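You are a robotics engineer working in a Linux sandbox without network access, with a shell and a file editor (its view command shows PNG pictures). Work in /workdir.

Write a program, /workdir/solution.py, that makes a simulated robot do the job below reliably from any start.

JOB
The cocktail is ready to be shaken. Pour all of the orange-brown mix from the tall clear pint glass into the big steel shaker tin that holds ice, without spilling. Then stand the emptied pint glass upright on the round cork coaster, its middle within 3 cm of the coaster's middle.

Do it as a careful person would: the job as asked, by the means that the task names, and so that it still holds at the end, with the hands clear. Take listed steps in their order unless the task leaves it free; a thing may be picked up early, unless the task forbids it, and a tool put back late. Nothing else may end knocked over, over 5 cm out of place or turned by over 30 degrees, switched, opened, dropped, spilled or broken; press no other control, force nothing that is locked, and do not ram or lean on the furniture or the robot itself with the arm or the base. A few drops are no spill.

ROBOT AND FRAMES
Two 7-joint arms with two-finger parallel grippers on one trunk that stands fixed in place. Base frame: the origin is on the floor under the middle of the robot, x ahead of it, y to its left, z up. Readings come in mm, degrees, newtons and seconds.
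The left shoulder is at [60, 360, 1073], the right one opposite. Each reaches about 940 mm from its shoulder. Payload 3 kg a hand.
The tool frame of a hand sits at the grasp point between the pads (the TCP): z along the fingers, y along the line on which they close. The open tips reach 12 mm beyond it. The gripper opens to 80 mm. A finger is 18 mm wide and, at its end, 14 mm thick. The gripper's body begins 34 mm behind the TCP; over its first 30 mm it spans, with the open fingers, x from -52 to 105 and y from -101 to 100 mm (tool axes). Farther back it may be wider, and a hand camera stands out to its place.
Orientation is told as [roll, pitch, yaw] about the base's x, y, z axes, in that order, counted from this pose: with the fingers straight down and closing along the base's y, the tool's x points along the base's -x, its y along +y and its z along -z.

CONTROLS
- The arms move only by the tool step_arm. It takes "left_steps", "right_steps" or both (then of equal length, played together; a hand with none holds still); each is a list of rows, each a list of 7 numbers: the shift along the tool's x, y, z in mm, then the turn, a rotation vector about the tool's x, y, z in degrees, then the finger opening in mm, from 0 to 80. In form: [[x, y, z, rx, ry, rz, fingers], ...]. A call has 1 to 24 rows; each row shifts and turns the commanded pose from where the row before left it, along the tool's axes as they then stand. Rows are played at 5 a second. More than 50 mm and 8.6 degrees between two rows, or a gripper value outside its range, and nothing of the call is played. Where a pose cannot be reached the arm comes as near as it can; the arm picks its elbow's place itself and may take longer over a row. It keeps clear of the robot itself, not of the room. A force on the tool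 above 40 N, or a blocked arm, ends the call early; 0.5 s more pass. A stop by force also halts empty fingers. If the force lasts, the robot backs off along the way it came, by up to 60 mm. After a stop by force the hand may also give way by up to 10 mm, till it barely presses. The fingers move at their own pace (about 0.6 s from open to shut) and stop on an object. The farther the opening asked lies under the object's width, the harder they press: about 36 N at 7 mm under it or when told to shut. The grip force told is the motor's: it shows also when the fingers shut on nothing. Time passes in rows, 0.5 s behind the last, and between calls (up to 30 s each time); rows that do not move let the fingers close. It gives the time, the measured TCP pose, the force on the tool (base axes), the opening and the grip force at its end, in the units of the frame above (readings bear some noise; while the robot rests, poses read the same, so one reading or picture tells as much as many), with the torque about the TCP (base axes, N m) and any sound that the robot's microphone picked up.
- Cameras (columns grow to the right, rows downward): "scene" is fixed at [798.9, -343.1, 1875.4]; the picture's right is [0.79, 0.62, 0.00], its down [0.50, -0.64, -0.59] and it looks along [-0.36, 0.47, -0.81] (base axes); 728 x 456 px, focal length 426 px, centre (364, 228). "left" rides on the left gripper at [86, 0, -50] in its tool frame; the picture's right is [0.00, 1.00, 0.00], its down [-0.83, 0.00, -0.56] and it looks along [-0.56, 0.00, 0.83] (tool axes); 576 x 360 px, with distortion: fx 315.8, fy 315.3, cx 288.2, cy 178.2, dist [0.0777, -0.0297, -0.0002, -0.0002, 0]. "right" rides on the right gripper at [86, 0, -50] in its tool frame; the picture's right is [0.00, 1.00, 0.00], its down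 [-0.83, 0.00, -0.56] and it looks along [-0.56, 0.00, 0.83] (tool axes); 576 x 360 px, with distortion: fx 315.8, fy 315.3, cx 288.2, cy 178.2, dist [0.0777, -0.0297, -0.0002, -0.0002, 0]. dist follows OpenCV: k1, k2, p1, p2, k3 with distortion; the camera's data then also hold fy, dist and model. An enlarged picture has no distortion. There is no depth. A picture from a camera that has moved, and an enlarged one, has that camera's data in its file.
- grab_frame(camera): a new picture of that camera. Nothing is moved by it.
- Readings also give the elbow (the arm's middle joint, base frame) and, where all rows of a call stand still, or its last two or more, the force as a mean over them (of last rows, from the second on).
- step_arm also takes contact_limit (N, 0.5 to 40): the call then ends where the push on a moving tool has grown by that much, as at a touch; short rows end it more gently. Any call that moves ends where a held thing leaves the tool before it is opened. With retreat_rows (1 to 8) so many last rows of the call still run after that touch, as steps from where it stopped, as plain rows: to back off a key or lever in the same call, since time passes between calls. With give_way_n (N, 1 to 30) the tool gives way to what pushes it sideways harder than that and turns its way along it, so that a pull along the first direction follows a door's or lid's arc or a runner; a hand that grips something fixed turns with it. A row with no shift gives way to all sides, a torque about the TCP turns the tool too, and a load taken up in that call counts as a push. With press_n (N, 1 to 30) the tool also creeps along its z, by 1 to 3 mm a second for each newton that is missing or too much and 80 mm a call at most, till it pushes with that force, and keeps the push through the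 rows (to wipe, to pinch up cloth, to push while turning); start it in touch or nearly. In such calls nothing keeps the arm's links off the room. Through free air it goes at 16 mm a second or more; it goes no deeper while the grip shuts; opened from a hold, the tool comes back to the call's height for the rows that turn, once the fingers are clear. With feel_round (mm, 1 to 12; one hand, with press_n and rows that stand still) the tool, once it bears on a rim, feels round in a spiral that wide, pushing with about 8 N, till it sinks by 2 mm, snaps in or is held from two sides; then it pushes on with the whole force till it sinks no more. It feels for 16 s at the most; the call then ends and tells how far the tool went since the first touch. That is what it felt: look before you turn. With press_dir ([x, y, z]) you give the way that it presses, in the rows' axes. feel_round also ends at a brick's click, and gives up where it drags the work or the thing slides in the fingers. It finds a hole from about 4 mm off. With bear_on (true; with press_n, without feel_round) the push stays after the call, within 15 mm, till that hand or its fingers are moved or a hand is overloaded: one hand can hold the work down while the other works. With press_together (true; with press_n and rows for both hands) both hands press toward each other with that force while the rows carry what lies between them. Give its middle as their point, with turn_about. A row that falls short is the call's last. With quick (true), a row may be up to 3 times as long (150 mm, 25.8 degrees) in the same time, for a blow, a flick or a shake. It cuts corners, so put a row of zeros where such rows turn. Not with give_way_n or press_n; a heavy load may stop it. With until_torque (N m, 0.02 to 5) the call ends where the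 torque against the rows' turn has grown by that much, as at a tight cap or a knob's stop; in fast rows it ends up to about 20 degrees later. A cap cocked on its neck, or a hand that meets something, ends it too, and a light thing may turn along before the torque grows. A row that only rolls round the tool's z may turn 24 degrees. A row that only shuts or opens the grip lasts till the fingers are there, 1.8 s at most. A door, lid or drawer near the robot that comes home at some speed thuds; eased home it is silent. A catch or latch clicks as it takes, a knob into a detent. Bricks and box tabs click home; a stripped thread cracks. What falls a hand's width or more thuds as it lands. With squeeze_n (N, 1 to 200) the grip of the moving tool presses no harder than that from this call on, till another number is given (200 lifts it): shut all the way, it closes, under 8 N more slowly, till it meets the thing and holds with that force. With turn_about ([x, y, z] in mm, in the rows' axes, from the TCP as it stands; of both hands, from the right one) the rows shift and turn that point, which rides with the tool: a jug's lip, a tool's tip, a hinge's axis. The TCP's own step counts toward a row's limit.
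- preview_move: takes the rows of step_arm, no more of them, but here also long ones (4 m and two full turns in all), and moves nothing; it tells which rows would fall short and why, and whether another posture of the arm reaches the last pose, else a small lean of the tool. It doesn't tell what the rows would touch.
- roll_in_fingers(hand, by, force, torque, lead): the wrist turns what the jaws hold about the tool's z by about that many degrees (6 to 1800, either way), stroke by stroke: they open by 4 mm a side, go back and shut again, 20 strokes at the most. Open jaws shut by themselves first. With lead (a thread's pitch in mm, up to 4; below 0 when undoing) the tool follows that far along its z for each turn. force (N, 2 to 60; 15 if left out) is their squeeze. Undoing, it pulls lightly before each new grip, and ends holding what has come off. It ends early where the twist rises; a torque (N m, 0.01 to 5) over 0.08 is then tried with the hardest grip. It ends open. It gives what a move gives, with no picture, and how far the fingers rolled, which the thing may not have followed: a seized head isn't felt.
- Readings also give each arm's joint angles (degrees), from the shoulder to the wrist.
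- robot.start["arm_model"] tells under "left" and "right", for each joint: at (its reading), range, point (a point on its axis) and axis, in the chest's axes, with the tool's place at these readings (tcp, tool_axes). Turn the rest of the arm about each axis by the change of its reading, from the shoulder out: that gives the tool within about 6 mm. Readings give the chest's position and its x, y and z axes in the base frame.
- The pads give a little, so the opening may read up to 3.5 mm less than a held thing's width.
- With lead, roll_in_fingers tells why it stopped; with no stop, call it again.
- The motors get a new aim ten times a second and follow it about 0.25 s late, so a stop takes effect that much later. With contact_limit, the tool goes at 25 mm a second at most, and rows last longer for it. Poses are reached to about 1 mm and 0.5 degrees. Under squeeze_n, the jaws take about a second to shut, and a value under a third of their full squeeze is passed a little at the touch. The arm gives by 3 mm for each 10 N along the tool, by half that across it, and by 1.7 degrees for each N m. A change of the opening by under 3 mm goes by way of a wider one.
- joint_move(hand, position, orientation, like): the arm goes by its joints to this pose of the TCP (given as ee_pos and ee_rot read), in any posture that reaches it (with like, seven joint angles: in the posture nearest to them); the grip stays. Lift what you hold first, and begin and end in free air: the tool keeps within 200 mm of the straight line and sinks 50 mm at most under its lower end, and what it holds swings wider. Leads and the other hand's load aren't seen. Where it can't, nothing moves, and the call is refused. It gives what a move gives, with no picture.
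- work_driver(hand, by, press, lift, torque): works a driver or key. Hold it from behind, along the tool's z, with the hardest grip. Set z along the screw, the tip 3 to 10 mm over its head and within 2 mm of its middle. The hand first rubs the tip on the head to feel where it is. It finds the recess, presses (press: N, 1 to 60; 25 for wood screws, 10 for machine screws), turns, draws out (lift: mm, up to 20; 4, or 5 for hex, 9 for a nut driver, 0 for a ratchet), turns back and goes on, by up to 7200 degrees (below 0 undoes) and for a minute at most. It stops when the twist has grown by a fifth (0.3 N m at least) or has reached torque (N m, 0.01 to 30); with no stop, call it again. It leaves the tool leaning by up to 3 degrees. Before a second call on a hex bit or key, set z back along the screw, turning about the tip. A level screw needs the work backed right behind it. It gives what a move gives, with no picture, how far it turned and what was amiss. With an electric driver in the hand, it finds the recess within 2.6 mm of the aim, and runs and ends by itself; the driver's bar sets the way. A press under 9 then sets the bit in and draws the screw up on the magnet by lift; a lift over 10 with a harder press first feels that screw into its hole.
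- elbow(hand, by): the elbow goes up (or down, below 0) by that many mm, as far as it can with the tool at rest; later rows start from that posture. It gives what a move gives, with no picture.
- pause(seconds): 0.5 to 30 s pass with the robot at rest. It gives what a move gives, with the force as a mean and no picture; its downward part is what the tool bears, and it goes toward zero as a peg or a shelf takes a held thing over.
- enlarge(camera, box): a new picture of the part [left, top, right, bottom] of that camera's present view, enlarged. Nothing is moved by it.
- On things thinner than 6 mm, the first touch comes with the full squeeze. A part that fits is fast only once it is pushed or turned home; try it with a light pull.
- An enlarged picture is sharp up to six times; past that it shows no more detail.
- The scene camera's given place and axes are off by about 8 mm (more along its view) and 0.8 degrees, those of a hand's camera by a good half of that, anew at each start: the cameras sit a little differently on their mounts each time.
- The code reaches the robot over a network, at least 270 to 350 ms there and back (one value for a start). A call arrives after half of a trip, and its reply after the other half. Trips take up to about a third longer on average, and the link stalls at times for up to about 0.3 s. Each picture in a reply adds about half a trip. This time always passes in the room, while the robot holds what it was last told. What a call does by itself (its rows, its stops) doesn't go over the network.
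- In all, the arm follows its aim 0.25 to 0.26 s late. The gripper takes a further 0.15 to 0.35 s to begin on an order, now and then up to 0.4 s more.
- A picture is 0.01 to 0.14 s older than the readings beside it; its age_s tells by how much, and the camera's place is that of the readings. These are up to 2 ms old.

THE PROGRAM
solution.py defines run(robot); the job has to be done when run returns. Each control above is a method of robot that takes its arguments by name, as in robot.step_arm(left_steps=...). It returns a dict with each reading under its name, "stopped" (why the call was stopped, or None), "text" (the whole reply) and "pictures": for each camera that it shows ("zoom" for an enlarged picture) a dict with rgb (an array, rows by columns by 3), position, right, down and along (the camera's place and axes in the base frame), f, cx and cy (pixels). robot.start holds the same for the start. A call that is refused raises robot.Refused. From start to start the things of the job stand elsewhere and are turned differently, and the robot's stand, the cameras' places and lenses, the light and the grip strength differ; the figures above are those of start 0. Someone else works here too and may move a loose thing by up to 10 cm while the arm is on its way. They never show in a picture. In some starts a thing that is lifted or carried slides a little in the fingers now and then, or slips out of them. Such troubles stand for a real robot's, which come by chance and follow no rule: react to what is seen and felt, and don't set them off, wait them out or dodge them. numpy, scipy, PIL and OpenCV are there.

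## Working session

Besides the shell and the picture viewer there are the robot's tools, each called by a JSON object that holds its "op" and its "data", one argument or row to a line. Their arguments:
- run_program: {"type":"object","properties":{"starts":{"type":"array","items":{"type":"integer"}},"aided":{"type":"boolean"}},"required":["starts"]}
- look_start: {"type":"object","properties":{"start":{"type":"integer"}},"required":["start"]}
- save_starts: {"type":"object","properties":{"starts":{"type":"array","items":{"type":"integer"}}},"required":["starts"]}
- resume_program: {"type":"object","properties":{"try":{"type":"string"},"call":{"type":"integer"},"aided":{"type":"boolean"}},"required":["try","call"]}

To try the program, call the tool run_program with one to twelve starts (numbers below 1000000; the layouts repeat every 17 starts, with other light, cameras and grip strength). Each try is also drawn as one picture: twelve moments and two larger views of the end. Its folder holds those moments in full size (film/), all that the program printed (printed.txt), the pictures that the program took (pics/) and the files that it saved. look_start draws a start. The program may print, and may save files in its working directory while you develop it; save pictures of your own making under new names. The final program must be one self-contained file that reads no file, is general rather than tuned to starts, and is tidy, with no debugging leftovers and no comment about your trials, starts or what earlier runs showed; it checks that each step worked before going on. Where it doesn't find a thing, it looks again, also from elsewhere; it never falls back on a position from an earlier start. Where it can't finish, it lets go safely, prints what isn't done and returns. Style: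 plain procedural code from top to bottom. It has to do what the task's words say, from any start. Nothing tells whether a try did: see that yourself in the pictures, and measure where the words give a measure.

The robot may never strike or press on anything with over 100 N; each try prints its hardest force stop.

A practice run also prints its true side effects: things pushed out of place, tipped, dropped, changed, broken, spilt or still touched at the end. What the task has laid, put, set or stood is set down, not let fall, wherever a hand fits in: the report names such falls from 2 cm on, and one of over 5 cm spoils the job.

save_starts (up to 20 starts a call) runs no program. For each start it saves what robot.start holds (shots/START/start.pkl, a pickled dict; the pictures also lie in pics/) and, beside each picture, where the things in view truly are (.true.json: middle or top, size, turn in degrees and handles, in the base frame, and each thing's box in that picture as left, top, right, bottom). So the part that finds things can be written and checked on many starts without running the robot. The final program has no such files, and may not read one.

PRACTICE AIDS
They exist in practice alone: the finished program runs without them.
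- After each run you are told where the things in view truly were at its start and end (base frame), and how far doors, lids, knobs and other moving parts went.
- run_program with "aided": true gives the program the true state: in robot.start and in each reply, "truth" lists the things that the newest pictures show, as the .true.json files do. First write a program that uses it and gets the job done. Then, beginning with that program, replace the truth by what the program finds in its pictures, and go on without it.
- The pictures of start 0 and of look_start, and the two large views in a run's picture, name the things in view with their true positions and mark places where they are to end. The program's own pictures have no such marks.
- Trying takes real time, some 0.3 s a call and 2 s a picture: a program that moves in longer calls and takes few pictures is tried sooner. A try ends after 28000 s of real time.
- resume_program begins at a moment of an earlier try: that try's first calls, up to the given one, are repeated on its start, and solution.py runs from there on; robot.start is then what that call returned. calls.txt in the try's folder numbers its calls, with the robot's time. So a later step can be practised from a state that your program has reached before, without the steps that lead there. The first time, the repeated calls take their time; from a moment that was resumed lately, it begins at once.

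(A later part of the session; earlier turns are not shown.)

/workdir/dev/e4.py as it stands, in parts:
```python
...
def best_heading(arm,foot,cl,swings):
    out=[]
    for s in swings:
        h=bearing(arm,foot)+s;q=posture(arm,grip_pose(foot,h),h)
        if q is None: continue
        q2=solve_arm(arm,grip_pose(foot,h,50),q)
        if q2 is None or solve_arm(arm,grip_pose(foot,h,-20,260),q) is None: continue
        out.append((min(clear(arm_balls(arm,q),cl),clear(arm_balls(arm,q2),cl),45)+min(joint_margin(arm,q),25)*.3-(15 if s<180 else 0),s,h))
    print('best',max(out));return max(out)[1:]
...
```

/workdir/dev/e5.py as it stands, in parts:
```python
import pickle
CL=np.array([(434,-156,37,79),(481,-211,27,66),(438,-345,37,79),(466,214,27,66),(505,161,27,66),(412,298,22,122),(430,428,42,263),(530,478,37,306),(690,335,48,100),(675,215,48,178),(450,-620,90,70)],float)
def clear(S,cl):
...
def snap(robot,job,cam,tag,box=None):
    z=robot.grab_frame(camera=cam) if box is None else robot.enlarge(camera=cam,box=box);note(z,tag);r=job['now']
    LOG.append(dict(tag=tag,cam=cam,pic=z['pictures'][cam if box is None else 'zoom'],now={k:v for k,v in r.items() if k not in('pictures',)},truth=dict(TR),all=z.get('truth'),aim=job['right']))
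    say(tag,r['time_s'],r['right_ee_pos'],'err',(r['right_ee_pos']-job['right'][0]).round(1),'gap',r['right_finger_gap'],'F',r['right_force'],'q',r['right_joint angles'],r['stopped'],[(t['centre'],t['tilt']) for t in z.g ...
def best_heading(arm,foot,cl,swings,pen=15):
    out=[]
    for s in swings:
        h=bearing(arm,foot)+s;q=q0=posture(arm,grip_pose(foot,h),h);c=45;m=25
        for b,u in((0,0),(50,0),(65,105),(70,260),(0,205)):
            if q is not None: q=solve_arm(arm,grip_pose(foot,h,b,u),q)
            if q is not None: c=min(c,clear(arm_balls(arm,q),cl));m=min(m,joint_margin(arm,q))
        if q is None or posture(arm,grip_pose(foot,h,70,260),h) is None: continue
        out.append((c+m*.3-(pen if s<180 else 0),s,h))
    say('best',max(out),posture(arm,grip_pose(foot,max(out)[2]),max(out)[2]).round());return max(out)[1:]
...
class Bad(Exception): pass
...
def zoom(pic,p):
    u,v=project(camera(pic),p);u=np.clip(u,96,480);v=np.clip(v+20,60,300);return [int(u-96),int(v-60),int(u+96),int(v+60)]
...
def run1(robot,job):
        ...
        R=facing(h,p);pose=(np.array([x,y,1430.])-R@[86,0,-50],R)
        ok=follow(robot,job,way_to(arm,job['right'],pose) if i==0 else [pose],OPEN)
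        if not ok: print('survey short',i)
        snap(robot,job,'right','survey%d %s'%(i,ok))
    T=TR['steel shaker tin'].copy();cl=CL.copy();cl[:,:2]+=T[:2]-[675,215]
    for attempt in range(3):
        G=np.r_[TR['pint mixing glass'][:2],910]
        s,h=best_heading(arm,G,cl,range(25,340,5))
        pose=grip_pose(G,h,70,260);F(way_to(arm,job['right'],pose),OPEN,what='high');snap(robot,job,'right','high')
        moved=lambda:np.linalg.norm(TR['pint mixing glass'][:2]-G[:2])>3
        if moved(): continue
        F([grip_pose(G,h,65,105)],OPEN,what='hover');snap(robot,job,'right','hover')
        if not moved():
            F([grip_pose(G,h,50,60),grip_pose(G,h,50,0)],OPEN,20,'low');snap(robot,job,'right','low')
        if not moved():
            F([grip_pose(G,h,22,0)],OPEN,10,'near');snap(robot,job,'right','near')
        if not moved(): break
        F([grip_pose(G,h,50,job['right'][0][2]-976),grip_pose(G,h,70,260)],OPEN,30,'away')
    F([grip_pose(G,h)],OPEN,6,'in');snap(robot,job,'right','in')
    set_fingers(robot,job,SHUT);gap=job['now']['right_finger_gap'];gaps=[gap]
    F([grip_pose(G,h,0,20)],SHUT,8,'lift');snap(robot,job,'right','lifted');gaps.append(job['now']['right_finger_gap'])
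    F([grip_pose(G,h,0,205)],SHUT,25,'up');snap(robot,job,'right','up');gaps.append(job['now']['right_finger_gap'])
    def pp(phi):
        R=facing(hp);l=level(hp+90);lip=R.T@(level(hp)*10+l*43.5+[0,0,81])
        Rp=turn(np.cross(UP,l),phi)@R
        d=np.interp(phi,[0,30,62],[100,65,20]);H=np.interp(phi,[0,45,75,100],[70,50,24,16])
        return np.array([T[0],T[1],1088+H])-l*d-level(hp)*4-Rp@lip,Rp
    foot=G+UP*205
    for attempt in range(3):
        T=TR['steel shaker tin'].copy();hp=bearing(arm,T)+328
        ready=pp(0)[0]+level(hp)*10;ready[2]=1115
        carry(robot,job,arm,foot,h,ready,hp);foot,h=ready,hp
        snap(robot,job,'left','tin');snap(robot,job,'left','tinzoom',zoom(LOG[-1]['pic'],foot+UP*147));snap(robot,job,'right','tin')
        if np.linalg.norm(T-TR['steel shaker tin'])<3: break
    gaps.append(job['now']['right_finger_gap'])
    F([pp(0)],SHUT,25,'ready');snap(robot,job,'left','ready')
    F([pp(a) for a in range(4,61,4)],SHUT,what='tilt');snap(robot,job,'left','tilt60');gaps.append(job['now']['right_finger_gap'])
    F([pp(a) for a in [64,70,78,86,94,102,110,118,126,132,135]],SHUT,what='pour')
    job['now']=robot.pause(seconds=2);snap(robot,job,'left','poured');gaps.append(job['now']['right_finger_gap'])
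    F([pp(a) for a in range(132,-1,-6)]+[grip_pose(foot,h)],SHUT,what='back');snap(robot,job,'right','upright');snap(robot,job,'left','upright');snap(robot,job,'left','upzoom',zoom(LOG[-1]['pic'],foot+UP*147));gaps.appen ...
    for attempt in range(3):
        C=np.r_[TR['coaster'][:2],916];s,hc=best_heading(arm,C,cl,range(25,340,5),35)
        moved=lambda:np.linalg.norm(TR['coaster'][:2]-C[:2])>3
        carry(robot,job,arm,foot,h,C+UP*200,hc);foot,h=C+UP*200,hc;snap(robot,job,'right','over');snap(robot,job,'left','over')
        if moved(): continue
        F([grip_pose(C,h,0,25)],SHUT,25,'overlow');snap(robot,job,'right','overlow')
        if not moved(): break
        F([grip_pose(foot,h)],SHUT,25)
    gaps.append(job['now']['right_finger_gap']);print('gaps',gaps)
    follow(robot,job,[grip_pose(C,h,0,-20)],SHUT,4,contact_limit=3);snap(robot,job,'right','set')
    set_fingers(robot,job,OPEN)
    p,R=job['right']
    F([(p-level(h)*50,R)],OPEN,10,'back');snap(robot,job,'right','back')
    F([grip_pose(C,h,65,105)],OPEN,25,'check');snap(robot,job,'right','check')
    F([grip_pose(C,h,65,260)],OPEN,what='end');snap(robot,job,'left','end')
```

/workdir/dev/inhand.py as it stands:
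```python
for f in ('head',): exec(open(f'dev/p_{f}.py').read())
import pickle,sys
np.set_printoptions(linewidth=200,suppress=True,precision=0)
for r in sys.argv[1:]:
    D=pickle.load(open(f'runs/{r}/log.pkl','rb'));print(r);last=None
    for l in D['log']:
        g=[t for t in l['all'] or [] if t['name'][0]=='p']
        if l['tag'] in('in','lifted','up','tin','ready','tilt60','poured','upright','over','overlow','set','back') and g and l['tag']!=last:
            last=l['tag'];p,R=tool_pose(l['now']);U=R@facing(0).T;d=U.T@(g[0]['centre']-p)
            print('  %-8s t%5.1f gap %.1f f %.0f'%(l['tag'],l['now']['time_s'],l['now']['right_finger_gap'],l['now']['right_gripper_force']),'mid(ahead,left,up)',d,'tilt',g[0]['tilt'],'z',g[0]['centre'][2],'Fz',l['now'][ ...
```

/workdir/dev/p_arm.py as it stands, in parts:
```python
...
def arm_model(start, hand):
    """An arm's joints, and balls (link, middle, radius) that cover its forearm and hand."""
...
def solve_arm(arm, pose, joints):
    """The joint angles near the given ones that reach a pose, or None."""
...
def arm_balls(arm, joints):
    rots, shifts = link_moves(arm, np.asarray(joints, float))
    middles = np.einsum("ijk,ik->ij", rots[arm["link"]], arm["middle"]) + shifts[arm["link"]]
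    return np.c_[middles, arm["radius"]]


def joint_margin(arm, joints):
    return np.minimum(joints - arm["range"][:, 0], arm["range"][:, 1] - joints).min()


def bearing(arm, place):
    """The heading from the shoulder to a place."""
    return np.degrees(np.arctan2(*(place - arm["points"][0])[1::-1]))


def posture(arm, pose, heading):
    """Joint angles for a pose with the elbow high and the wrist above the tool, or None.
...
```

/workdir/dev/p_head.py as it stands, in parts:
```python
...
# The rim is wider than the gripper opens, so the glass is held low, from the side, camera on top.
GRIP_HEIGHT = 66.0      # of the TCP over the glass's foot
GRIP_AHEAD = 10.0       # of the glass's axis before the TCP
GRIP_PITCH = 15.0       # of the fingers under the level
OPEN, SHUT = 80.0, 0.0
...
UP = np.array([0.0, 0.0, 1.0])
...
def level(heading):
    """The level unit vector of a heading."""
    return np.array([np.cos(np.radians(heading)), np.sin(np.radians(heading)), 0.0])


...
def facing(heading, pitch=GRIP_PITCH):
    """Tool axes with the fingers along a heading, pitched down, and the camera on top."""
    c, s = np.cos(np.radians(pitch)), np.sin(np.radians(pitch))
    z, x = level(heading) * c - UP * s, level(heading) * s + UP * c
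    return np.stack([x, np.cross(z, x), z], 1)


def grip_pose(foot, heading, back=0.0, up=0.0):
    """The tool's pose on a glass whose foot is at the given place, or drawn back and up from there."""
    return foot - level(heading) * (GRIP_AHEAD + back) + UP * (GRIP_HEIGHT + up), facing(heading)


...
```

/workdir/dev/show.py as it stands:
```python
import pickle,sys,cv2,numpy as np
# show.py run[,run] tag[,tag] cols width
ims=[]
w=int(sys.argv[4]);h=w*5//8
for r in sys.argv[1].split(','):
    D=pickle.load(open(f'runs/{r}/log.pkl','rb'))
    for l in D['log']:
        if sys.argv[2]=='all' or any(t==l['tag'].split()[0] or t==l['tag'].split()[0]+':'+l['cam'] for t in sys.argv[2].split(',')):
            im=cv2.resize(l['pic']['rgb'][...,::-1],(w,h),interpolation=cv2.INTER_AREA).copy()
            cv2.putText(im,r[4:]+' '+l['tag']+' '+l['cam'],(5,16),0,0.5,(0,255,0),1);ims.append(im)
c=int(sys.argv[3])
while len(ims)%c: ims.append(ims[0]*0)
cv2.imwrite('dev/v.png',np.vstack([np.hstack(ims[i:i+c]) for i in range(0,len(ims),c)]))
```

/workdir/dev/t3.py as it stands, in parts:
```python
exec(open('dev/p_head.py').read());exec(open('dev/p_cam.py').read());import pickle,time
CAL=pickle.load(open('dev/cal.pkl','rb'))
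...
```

View /workdir/dev/v.png

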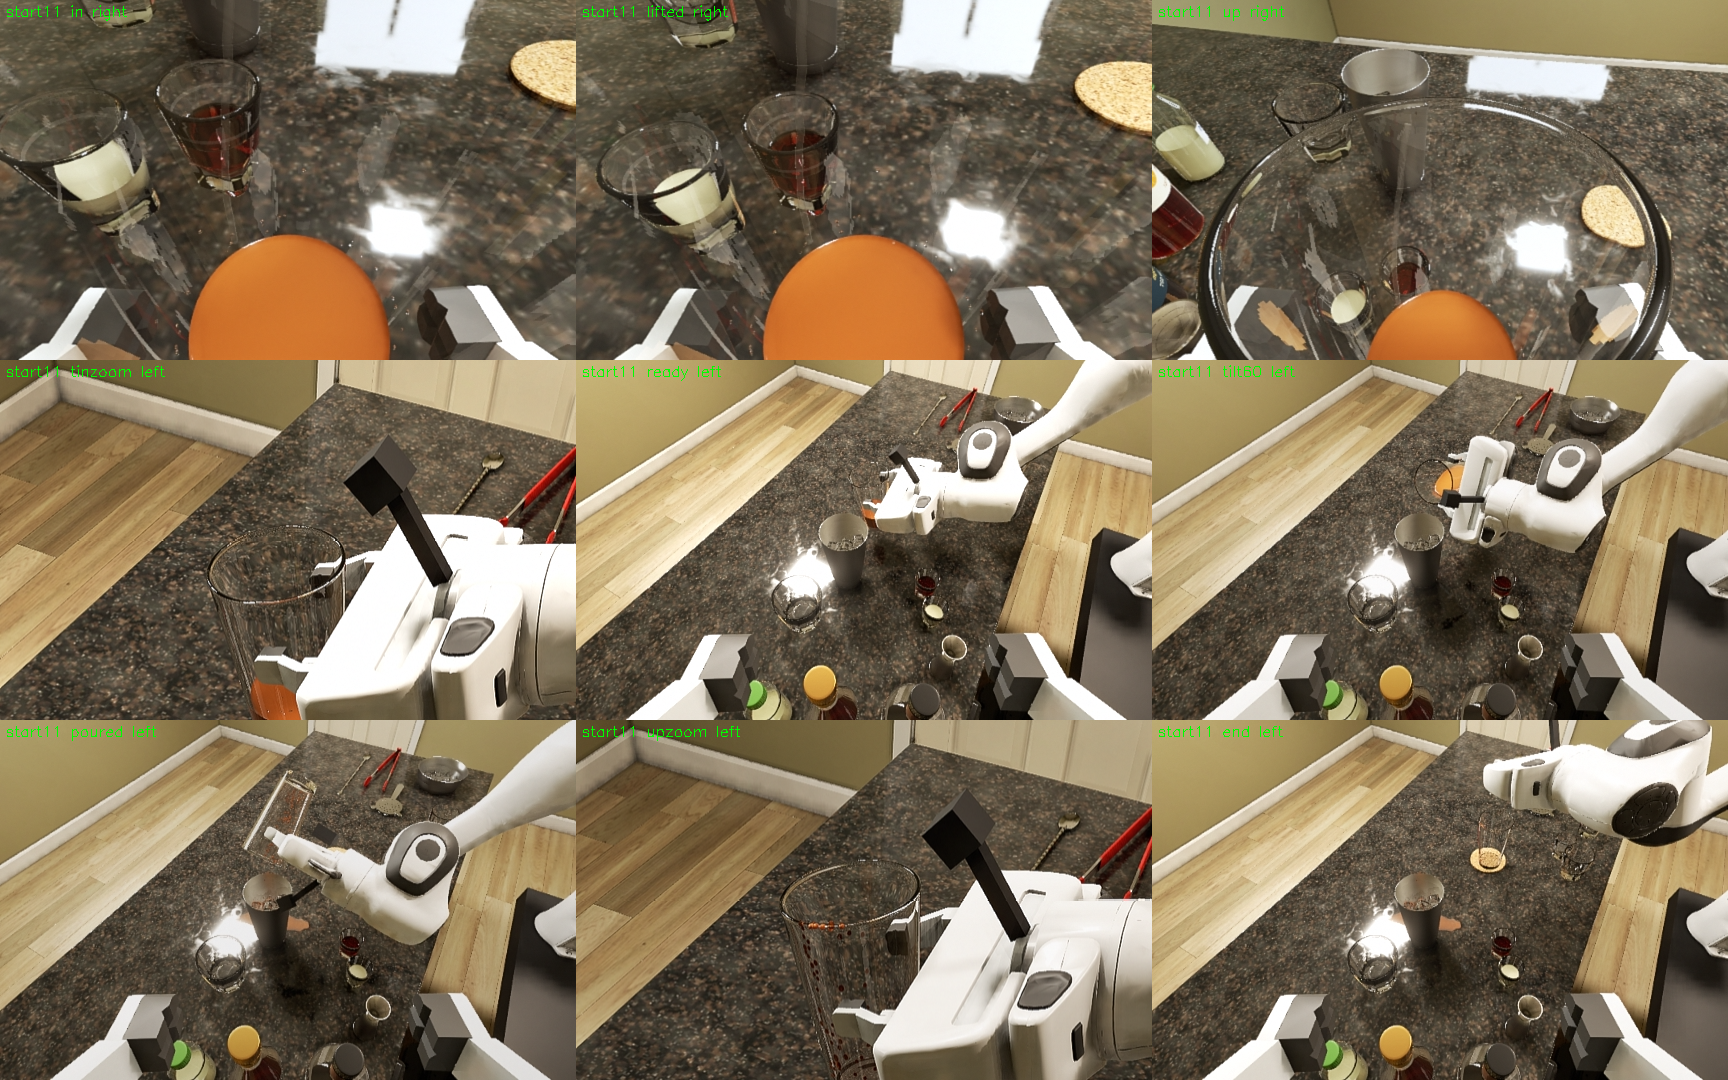

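```bash
cd /workdir; cat > dev/t6.py <<'E'
for f in ('head','arm','move'): exec(open(f'dev/p_{f}.py').read())
import pickle,json,glob
np.set_printoptions(linewidth=200,suppress=True,precision=0)
CL=np.array([(434,-156,37,79),(481,-211,27,66),(438,-345,37,79),(466,214,27,66),(505,161,27,66),(412,298,22,122),(430,428,42,263),(530,478,37,306),(705,350,48,100),(675,215,48,178),(450,-620,90,70)],float)
def clear(S,cl):
    dr=np.maximum(0,np.hypot(S[:,None,0]-cl[:,0],S[:,None,1]-cl[:,1])-cl[:,2]);dz=np.maximum(0,S[:,None,2]-910-cl[:,3])
    return (np.hypot(dr,dz)-S[:,None,3]).min(),(S[:10,2]-S[:10,3]).min()-910
D=pickle.load(open(f'runs/006_start3/log.pkl','rb'));arm=arm_model(D['start'],'right')
LAY={}
for s in range(17):
    t={}
    for f in glob.glob(f'shots/{s}/pics/*.true.json'):
        j=json.load(open(f));j=j if isinstance(j,list) else j.get('things',j)
        for x in j: t[x['name']]=np.array(x['centre'],float)
    LAY[s]=(t['pint mixing glass'][:2],t['steel shaker tin'][:2],t['coaster'][:2])
pickle.dump(LAY,open('dev/lay.pkl','wb'))
if __name__=='__main__':
  for s,(G,T,C) in LAY.items():
    cl=CL.copy();cl[:,:2]+=T-[675,215];line='%2d '%s
    for foot in (np.r_[G,910],np.r_[C,916]):
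      for p,H,A in ((15,66,10),(8,80,8),(4,82,6.5)):
        best={}
        for sw in range(25,341,5):
            h=bearing(arm,foot)+sw;gp=lambda b,u,pp=p:(foot-level(h)*(A+b)+UP*(H+u),facing(h,pp))
            q=posture(arm,gp(0,0),h);c=99;m=99;zc=99
            for b,u in((0,0),(48,0),(60,100),(0,205)):
                if q is not None: q=solve_arm(arm,gp(b,u),q)
                if q is not None: a,z=clear(arm_balls(arm,q),cl);c=min(c,a);zc=min(zc,z);m=min(m,joint_margin(arm,q))
            if q is not None: best[sw>180]=max(best.get(sw>180,(-99,)),(round(min(c,zc,60)),round(m),sw))
        line+=' | '+' '.join('%s%3d@%3d'%(k,*best.get(f,(-99,0,0))[::2]) for k,f in(('N',True),('P',False)))
      line+='  ||'
    print(line)
E
python3 dev/t6.py
```

```text
 0  | N 52@285 P 34@140 | N 53@280 P 34@140 | N 45@275 P 32@140  || | N 33@295 P 60@ 90 | N 36@295 P 60@ 85 | N 36@295 P 51@ 80  ||
 1  | N 47@290 P 39@135 | N 47@285 P 39@135 | N 45@285 P 38@135  || | N 31@250 P 53@125 | N 17@250 P 55@125 | N  6@250 P 51@120  ||
 2  | N 34@300 P 60@130 | N 36@295 P 55@125 | N 35@295 P 45@120  || | N 57@230 P 60@100 | N 56@235 P 60@100 | N 51@235 P 51@ 95  ||
 3  | N 22@340 P 60@ 50 | N 25@340 P 55@ 50 | N 24@340 P 45@ 55  || | N 31@235 P 60@100 | N 34@235 P 60@100 | N 33@235 P 51@ 95  ||
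 4  | N 60@300 P 34@110 | N 55@295 P 37@110 | N 45@290 P 35@110  || | N 32@295 P 60@ 50 | N 28@295 P 60@ 55 | N 20@295 P 51@ 60  ||
 5  | N 37@340 P 60@ 55 | N 33@340 P 55@ 55 | N 25@340 P 45@ 55  || | N 30@275 P 60@ 65 | N 22@295 P 60@ 65 | N 18@295 P 51@ 60  ||
 6  | N 59@320 P 38@100 | N 55@315 P 40@100 | N 45@300 P 38@100  || | N 25@280 P 60@110 | N 24@285 P 60@105 | N 23@285 P 51@100  ||
 7  | N 60@260 P 24@155 | N 55@260 P 24@155 | N 45@260 P 23@155  || | N 52@260 P 60@ 95 | N 49@260 P 60@ 95 | N 46@265 P 51@ 80  ||
 8  | N 24@290 P 58@125 | N 27@290 P 55@125 | N 26@290 P 45@120  || | N 44@235 P 60@125 | N 32@250 P 60@125 | N 26@255 P 51@110  ||
 9  | N 60@305 P 32@105 | N 55@300 P 35@105 | N 45@295 P 33@105  || | N 21@330 P 60@ 90 | N 25@330 P 60@ 80 | N 23@330 P 51@ 65  ||
10  | N -6@330 P 60@ 60 | N  2@325 P 55@ 50 | N  1@330 P 45@ 55  || | N 25@290 P 60@115 | N 25@290 P 60@115 | N 24@290 P 51@105  ||
11  | N 60@325 P 23@ 25 | N 55@315 P 22@ 25 | N 45@300 P 21@ 25  || | N 39@300 P 60@ 85 | N 33@300 P 60@ 85 | N 26@300 P 51@ 75  ||
12  | N 25@340 P 60@ 55 | N 28@340 P 55@ 55 | N 27@340 P 45@ 55  || | N 46@230 P 60@115 | N 47@235 P 60@115 | N 45@235 P 51@100  ||
13  | N 60@260 P  1@135 | N 55@265 P -2@130 | N 45@265 P -3@130  || | N 30@315 P 60@100 | N 31@315 P 60@100 | N 31@315 P 51@ 90  ||
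14  | N 60@315 P 18@ 75 | N 55@310 P 21@ 75 | N 45@295 P 19@ 75  || | N 23@255 P 60@115 | N 21@255 P 60@115 | N 16@285 P 51@110  ||
15  | N 42@290 P 15@125 | N 43@285 P 15@125 | N 42@285 P 15@125  || | N 33@270 P 60@ 80 | N 26@290 P 60@ 75 | N 22@290 P 51@ 65  ||
16  | N 16@335 P 60@ 90 | N 16@335 P 55@ 90 | N 14@335 P 45@ 70  || | N 60@250 P 60@100 | N 60@250 P 60@ 95 | N 51@260 P 51@ 90  ||
```

```bash
cd /workdir; python3 - <<'E'
s=open('dev/p_head.py').read()
s=s.replace("GRIP_HEIGHT = 66.0","GRIP_HEIGHT = 82.0").replace("GRIP_AHEAD = 10.0 ","GRIP_AHEAD = 6.5  ").replace("GRIP_PITCH = 15.0","GRIP_PITCH = 4.0 ")
s=s.replace("def grip_pose(foot, heading, back=0.0, up=0.0):","def grip_pose(foot, heading, back=0.0, up=0.0, pitch=GRIP_PITCH):").replace("(GRIP_HEIGHT + up), facing(heading)","(GRIP_HEIGHT + up), facing(heading, pitch)")
open('dev/p_head.py','w').write(s)
s=open('dev/e5.py').read()
s=s.replace("pose=grip_pose(G,h,70,260);","pose=grip_pose(G,h,70,215,20);").replace("F([grip_pose(G,h,65,105)],OPEN,what='hover')","F([grip_pose(G,h,65,90,15)],OPEN,what='hover')")
s=s.replace("[grip_pose(G,h,50,60),grip_pose(G,h,50,0)]","[grip_pose(G,h,55,45),grip_pose(G,h,55,-6)]").replace("[grip_pose(G,h,22,0)]","[grip_pose(G,h,24,-6)]").replace("F([grip_pose(G,h)],OPEN,6,'in')","F([grip_pose(G,h,0,-6),grip_pose(G,h)],OPEN,6,'in')")
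s=s.replace("lip=R.T@(level(hp)*10+l*43.5+[0,0,81])","lip=R.T@(level(hp)*7+l*43.5+[0,0,65+slid])").replace("[70,50,24,16])","[70,50,24,16])+np.interp(phi,[105,135],[0,12])").replace("ready=pp(0)[0]+level(hp)*10","ready=pp(0)[0]+level(hp)*7")
s=s.replace("    foot=G+UP*205\n","    foot=G+UP*205;slid=0\n").replace("    F([pp(0)],SHUT,25,'ready')","    slid=(gap-gaps[-1])/.19\n    F([pp(0)],SHUT,25,'ready')")
s=s.replace("F([grip_pose(C,h,0,25)],SHUT,25,'overlow')","slid=(gap-job['now']['right_finger_gap'])/.19;F([grip_pose(C,h,0,28-slid)],SHUT,25,'overlow')").replace("[grip_pose(C,h,0,-20)],SHUT,4","[grip_pose(C,h,0,max(-15-slid,-26))],SHUT,4")
s=s.replace("F([grip_pose(C,h,65,105)],OPEN,25,'check')","F([grip_pose(C,h,55,45),grip_pose(C,h,65,90,15)],OPEN,25,'check')").replace("F([grip_pose(C,h,65,260)],OPEN,what='end')","F([grip_pose(C,h,70,215,20)],OPEN,what='end')").replace("level(h)*50,R)","level(h)*55,R)")
s=s.replace("for b,u in((0,0),(50,0),(65,105),(70,260),(0,205)):","for b,u,p in((0,0,4),(55,-6,4),(65,90,15),(70,215,20),(0,205,4)):").replace("solve_arm(arm,grip_pose(foot,h,b,u),q)","solve_arm(arm,grip_pose(foot,h,b,u,p),q)").replace("if q is None or posture(arm,grip_pose(foot,h,70,260),h) is None: continue","if q is None: continue").replace("range(25,340,5),35)","range(25,340,5),25)")
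s=s.replace("(690,335,48,100)","(705,350,48,100)")
s=s.replace("    F([grip_pose(G,h,0,205)],SHUT,25,'up')","    F([grip_pose(G,h,0,205)],SHUT,25,'up')")
s=s.replace("F([pp(a) for a in range(4,61,4)],SHUT,what='tilt');snap(robot,job,'left','tilt60');","F([pp(a) for a in range(4,61,4)],SHUT,what='tilt');snap(robot,job,'left','tilt60');snap(robot,job,'left','tiltzoom',zoom(LOG[-1]['pic'],np.r_[T[:2],1170]-level(hp+90)*40));")
open('dev/e5.py','w').write(s)
E
cat dev/p_head.py dev/p_arm.py dev/p_move.py dev/p_cam.py dev/e5.py > solution.py
```

```text
(no output)
```

{"op": "run_program", "data": {
  "starts": [6],
  "aided": true
}}

```text
start 6: the program ran to its end; ended at 102 s after 61 calls; force stops 0; side effects: none; picture: runs/012_start6/film.png
truly, at the start (base frame, mm): pint mixing glass middle [447.0, 50.0, 983.0], turned -173.0 degrees; steel shaker tin middle [675.0, 215.0, 999.0], turned 90.0 degrees; coaster middle [612.0, -123.0, 913.0], turned -18.0 degrees; bottle cap middle [430.0, 428.0, 1163.0], turned 68.0 degrees; bottle cap middle [530.0, 478.0, 1206.0], turned 60.0 degrees; bottle cap middle [415.0, 538.0, 1136.0], turned 75.0 degrees
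truly, at the end (base frame, mm): pint mixing glass middle [609.0, -119.0, 989.0], turned 152.0 degrees; steel shaker tin middle [675.0, 215.0, 999.0], turned 90.0 degrees; coaster middle [612.0, -123.0, 913.0], turned -17.0 degrees; bottle cap middle [430.0, 428.0, 1163.0], turned 68.0 degrees; small rocks glass middle [434.0, -156.0, 949.0], turned 102.0 degrees; ice cube middle [657.0, 192.0, 1040.0], turned -133.0 degrees; syrup shot glass middle [481.0, -211.0, 943.0], turned 62.0 degrees; ice cube middle [647.0, 215.0, 1034.0], turned -155.0 degrees; ice cube middle [689.0, 193.0, 1008.0], turned -48.0 degrees; red bitter shot glass middle [505.0, 161.0, 943.0], turned 82.0 degrees; lime shot glass middle [466.0, 214.0, 943.0], turned 60.0 degrees; small rocks glass middle [438.0, -345.0, 949.0], turned 120.0 degrees; coil cocktail strainer middle [601.0, -437.0, 917.0], turned -89.0 degrees
gaps [75.7, 75.7, 75.7, 76.5, 76.5, 76.5, 75.5, 75.1]
```

```bash
cd /workdir; python3 dev/inhand.py 012_start6; python3 dev/show.py 012_start6 high,hover,low,near,in,up,tinzoom,tiltzoom,poured,upzoom,overlow,check 3 576
```

```text
012_start6
  in       t 43.3 gap 80.3 f 0 mid(ahead,left,up) [ 7.  1. -8.] tilt 0 z 983.0 Fz -0.6 T [-0.  2. -2.] []
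  lifted   t 47.5 gap 75.7 f 23 mid(ahead,left,up) [ 8.  0. -7.] tilt 0 z 1004.0 Fz -4.5 T [3. 3. 0.] []
  up       t 50.8 gap 75.7 f 23 mid(ahead,left,up) [ 7. -0. -8.] tilt 1 z 1189.0 Fz -4.8 T [1. 5. 1.] []
  tin      t 54.1 gap 76.5 f 23 mid(ahead,left,up) [  7.  -0. -14.] tilt 2 z 1183.0 Fz -5.6 T [-3.  5. -1.] []
  ready    t 57.6 gap 76.5 f 23 mid(ahead,left,up) [  8.  -0. -13.] tilt 2 z 1083.0 Fz -5.1 T [ 4.  2. -4.] []
  tilt60   t 62.5 gap 76.5 f 23 mid(ahead,left,up) [  7.   0. -14.] tilt 60 z 1124.0 Fz -5.8 T [10.  2. -2.] []
  poured   t 69.8 gap 76.5 f 23 mid(ahead,left,up) [  8.  -0. -15.] tilt 135 z 1199.0 Fz -3.7 T [ 6. -1.  1.] []
  upright  t 77.7 gap 75.5 f 23 mid(ahead,left,up) [  9.   1. -10.] tilt 3 z 1187.0 Fz -3.6 T [ 0.  2. -0.] []
  over     t 84.5 gap 75.5 f 23 mid(ahead,left,up) [ 9.  0. -9.] tilt 3 z 1188.0 Fz -3.7 T [-4.  3. -3.] []
  overlow  t 88.2 gap 75.1 f 21 mid(ahead,left,up) [11. -0. -6.] tilt 7 z 1017.0 Fz -3.9 T [2. 6. 1.] []
  set      t 91.4 gap 75.1 f 22 mid(ahead,left,up) [10. -0. -6.] tilt 6 z 992.0 Fz -3.2 T [3. 0. 0.] []
  back     t 96.2 gap 79.9 f 0 mid(ahead,left,up) [57.  1. -9.] tilt 0 z 989.0 Fz -0.6 T [ 1. -3.  0.] []
```

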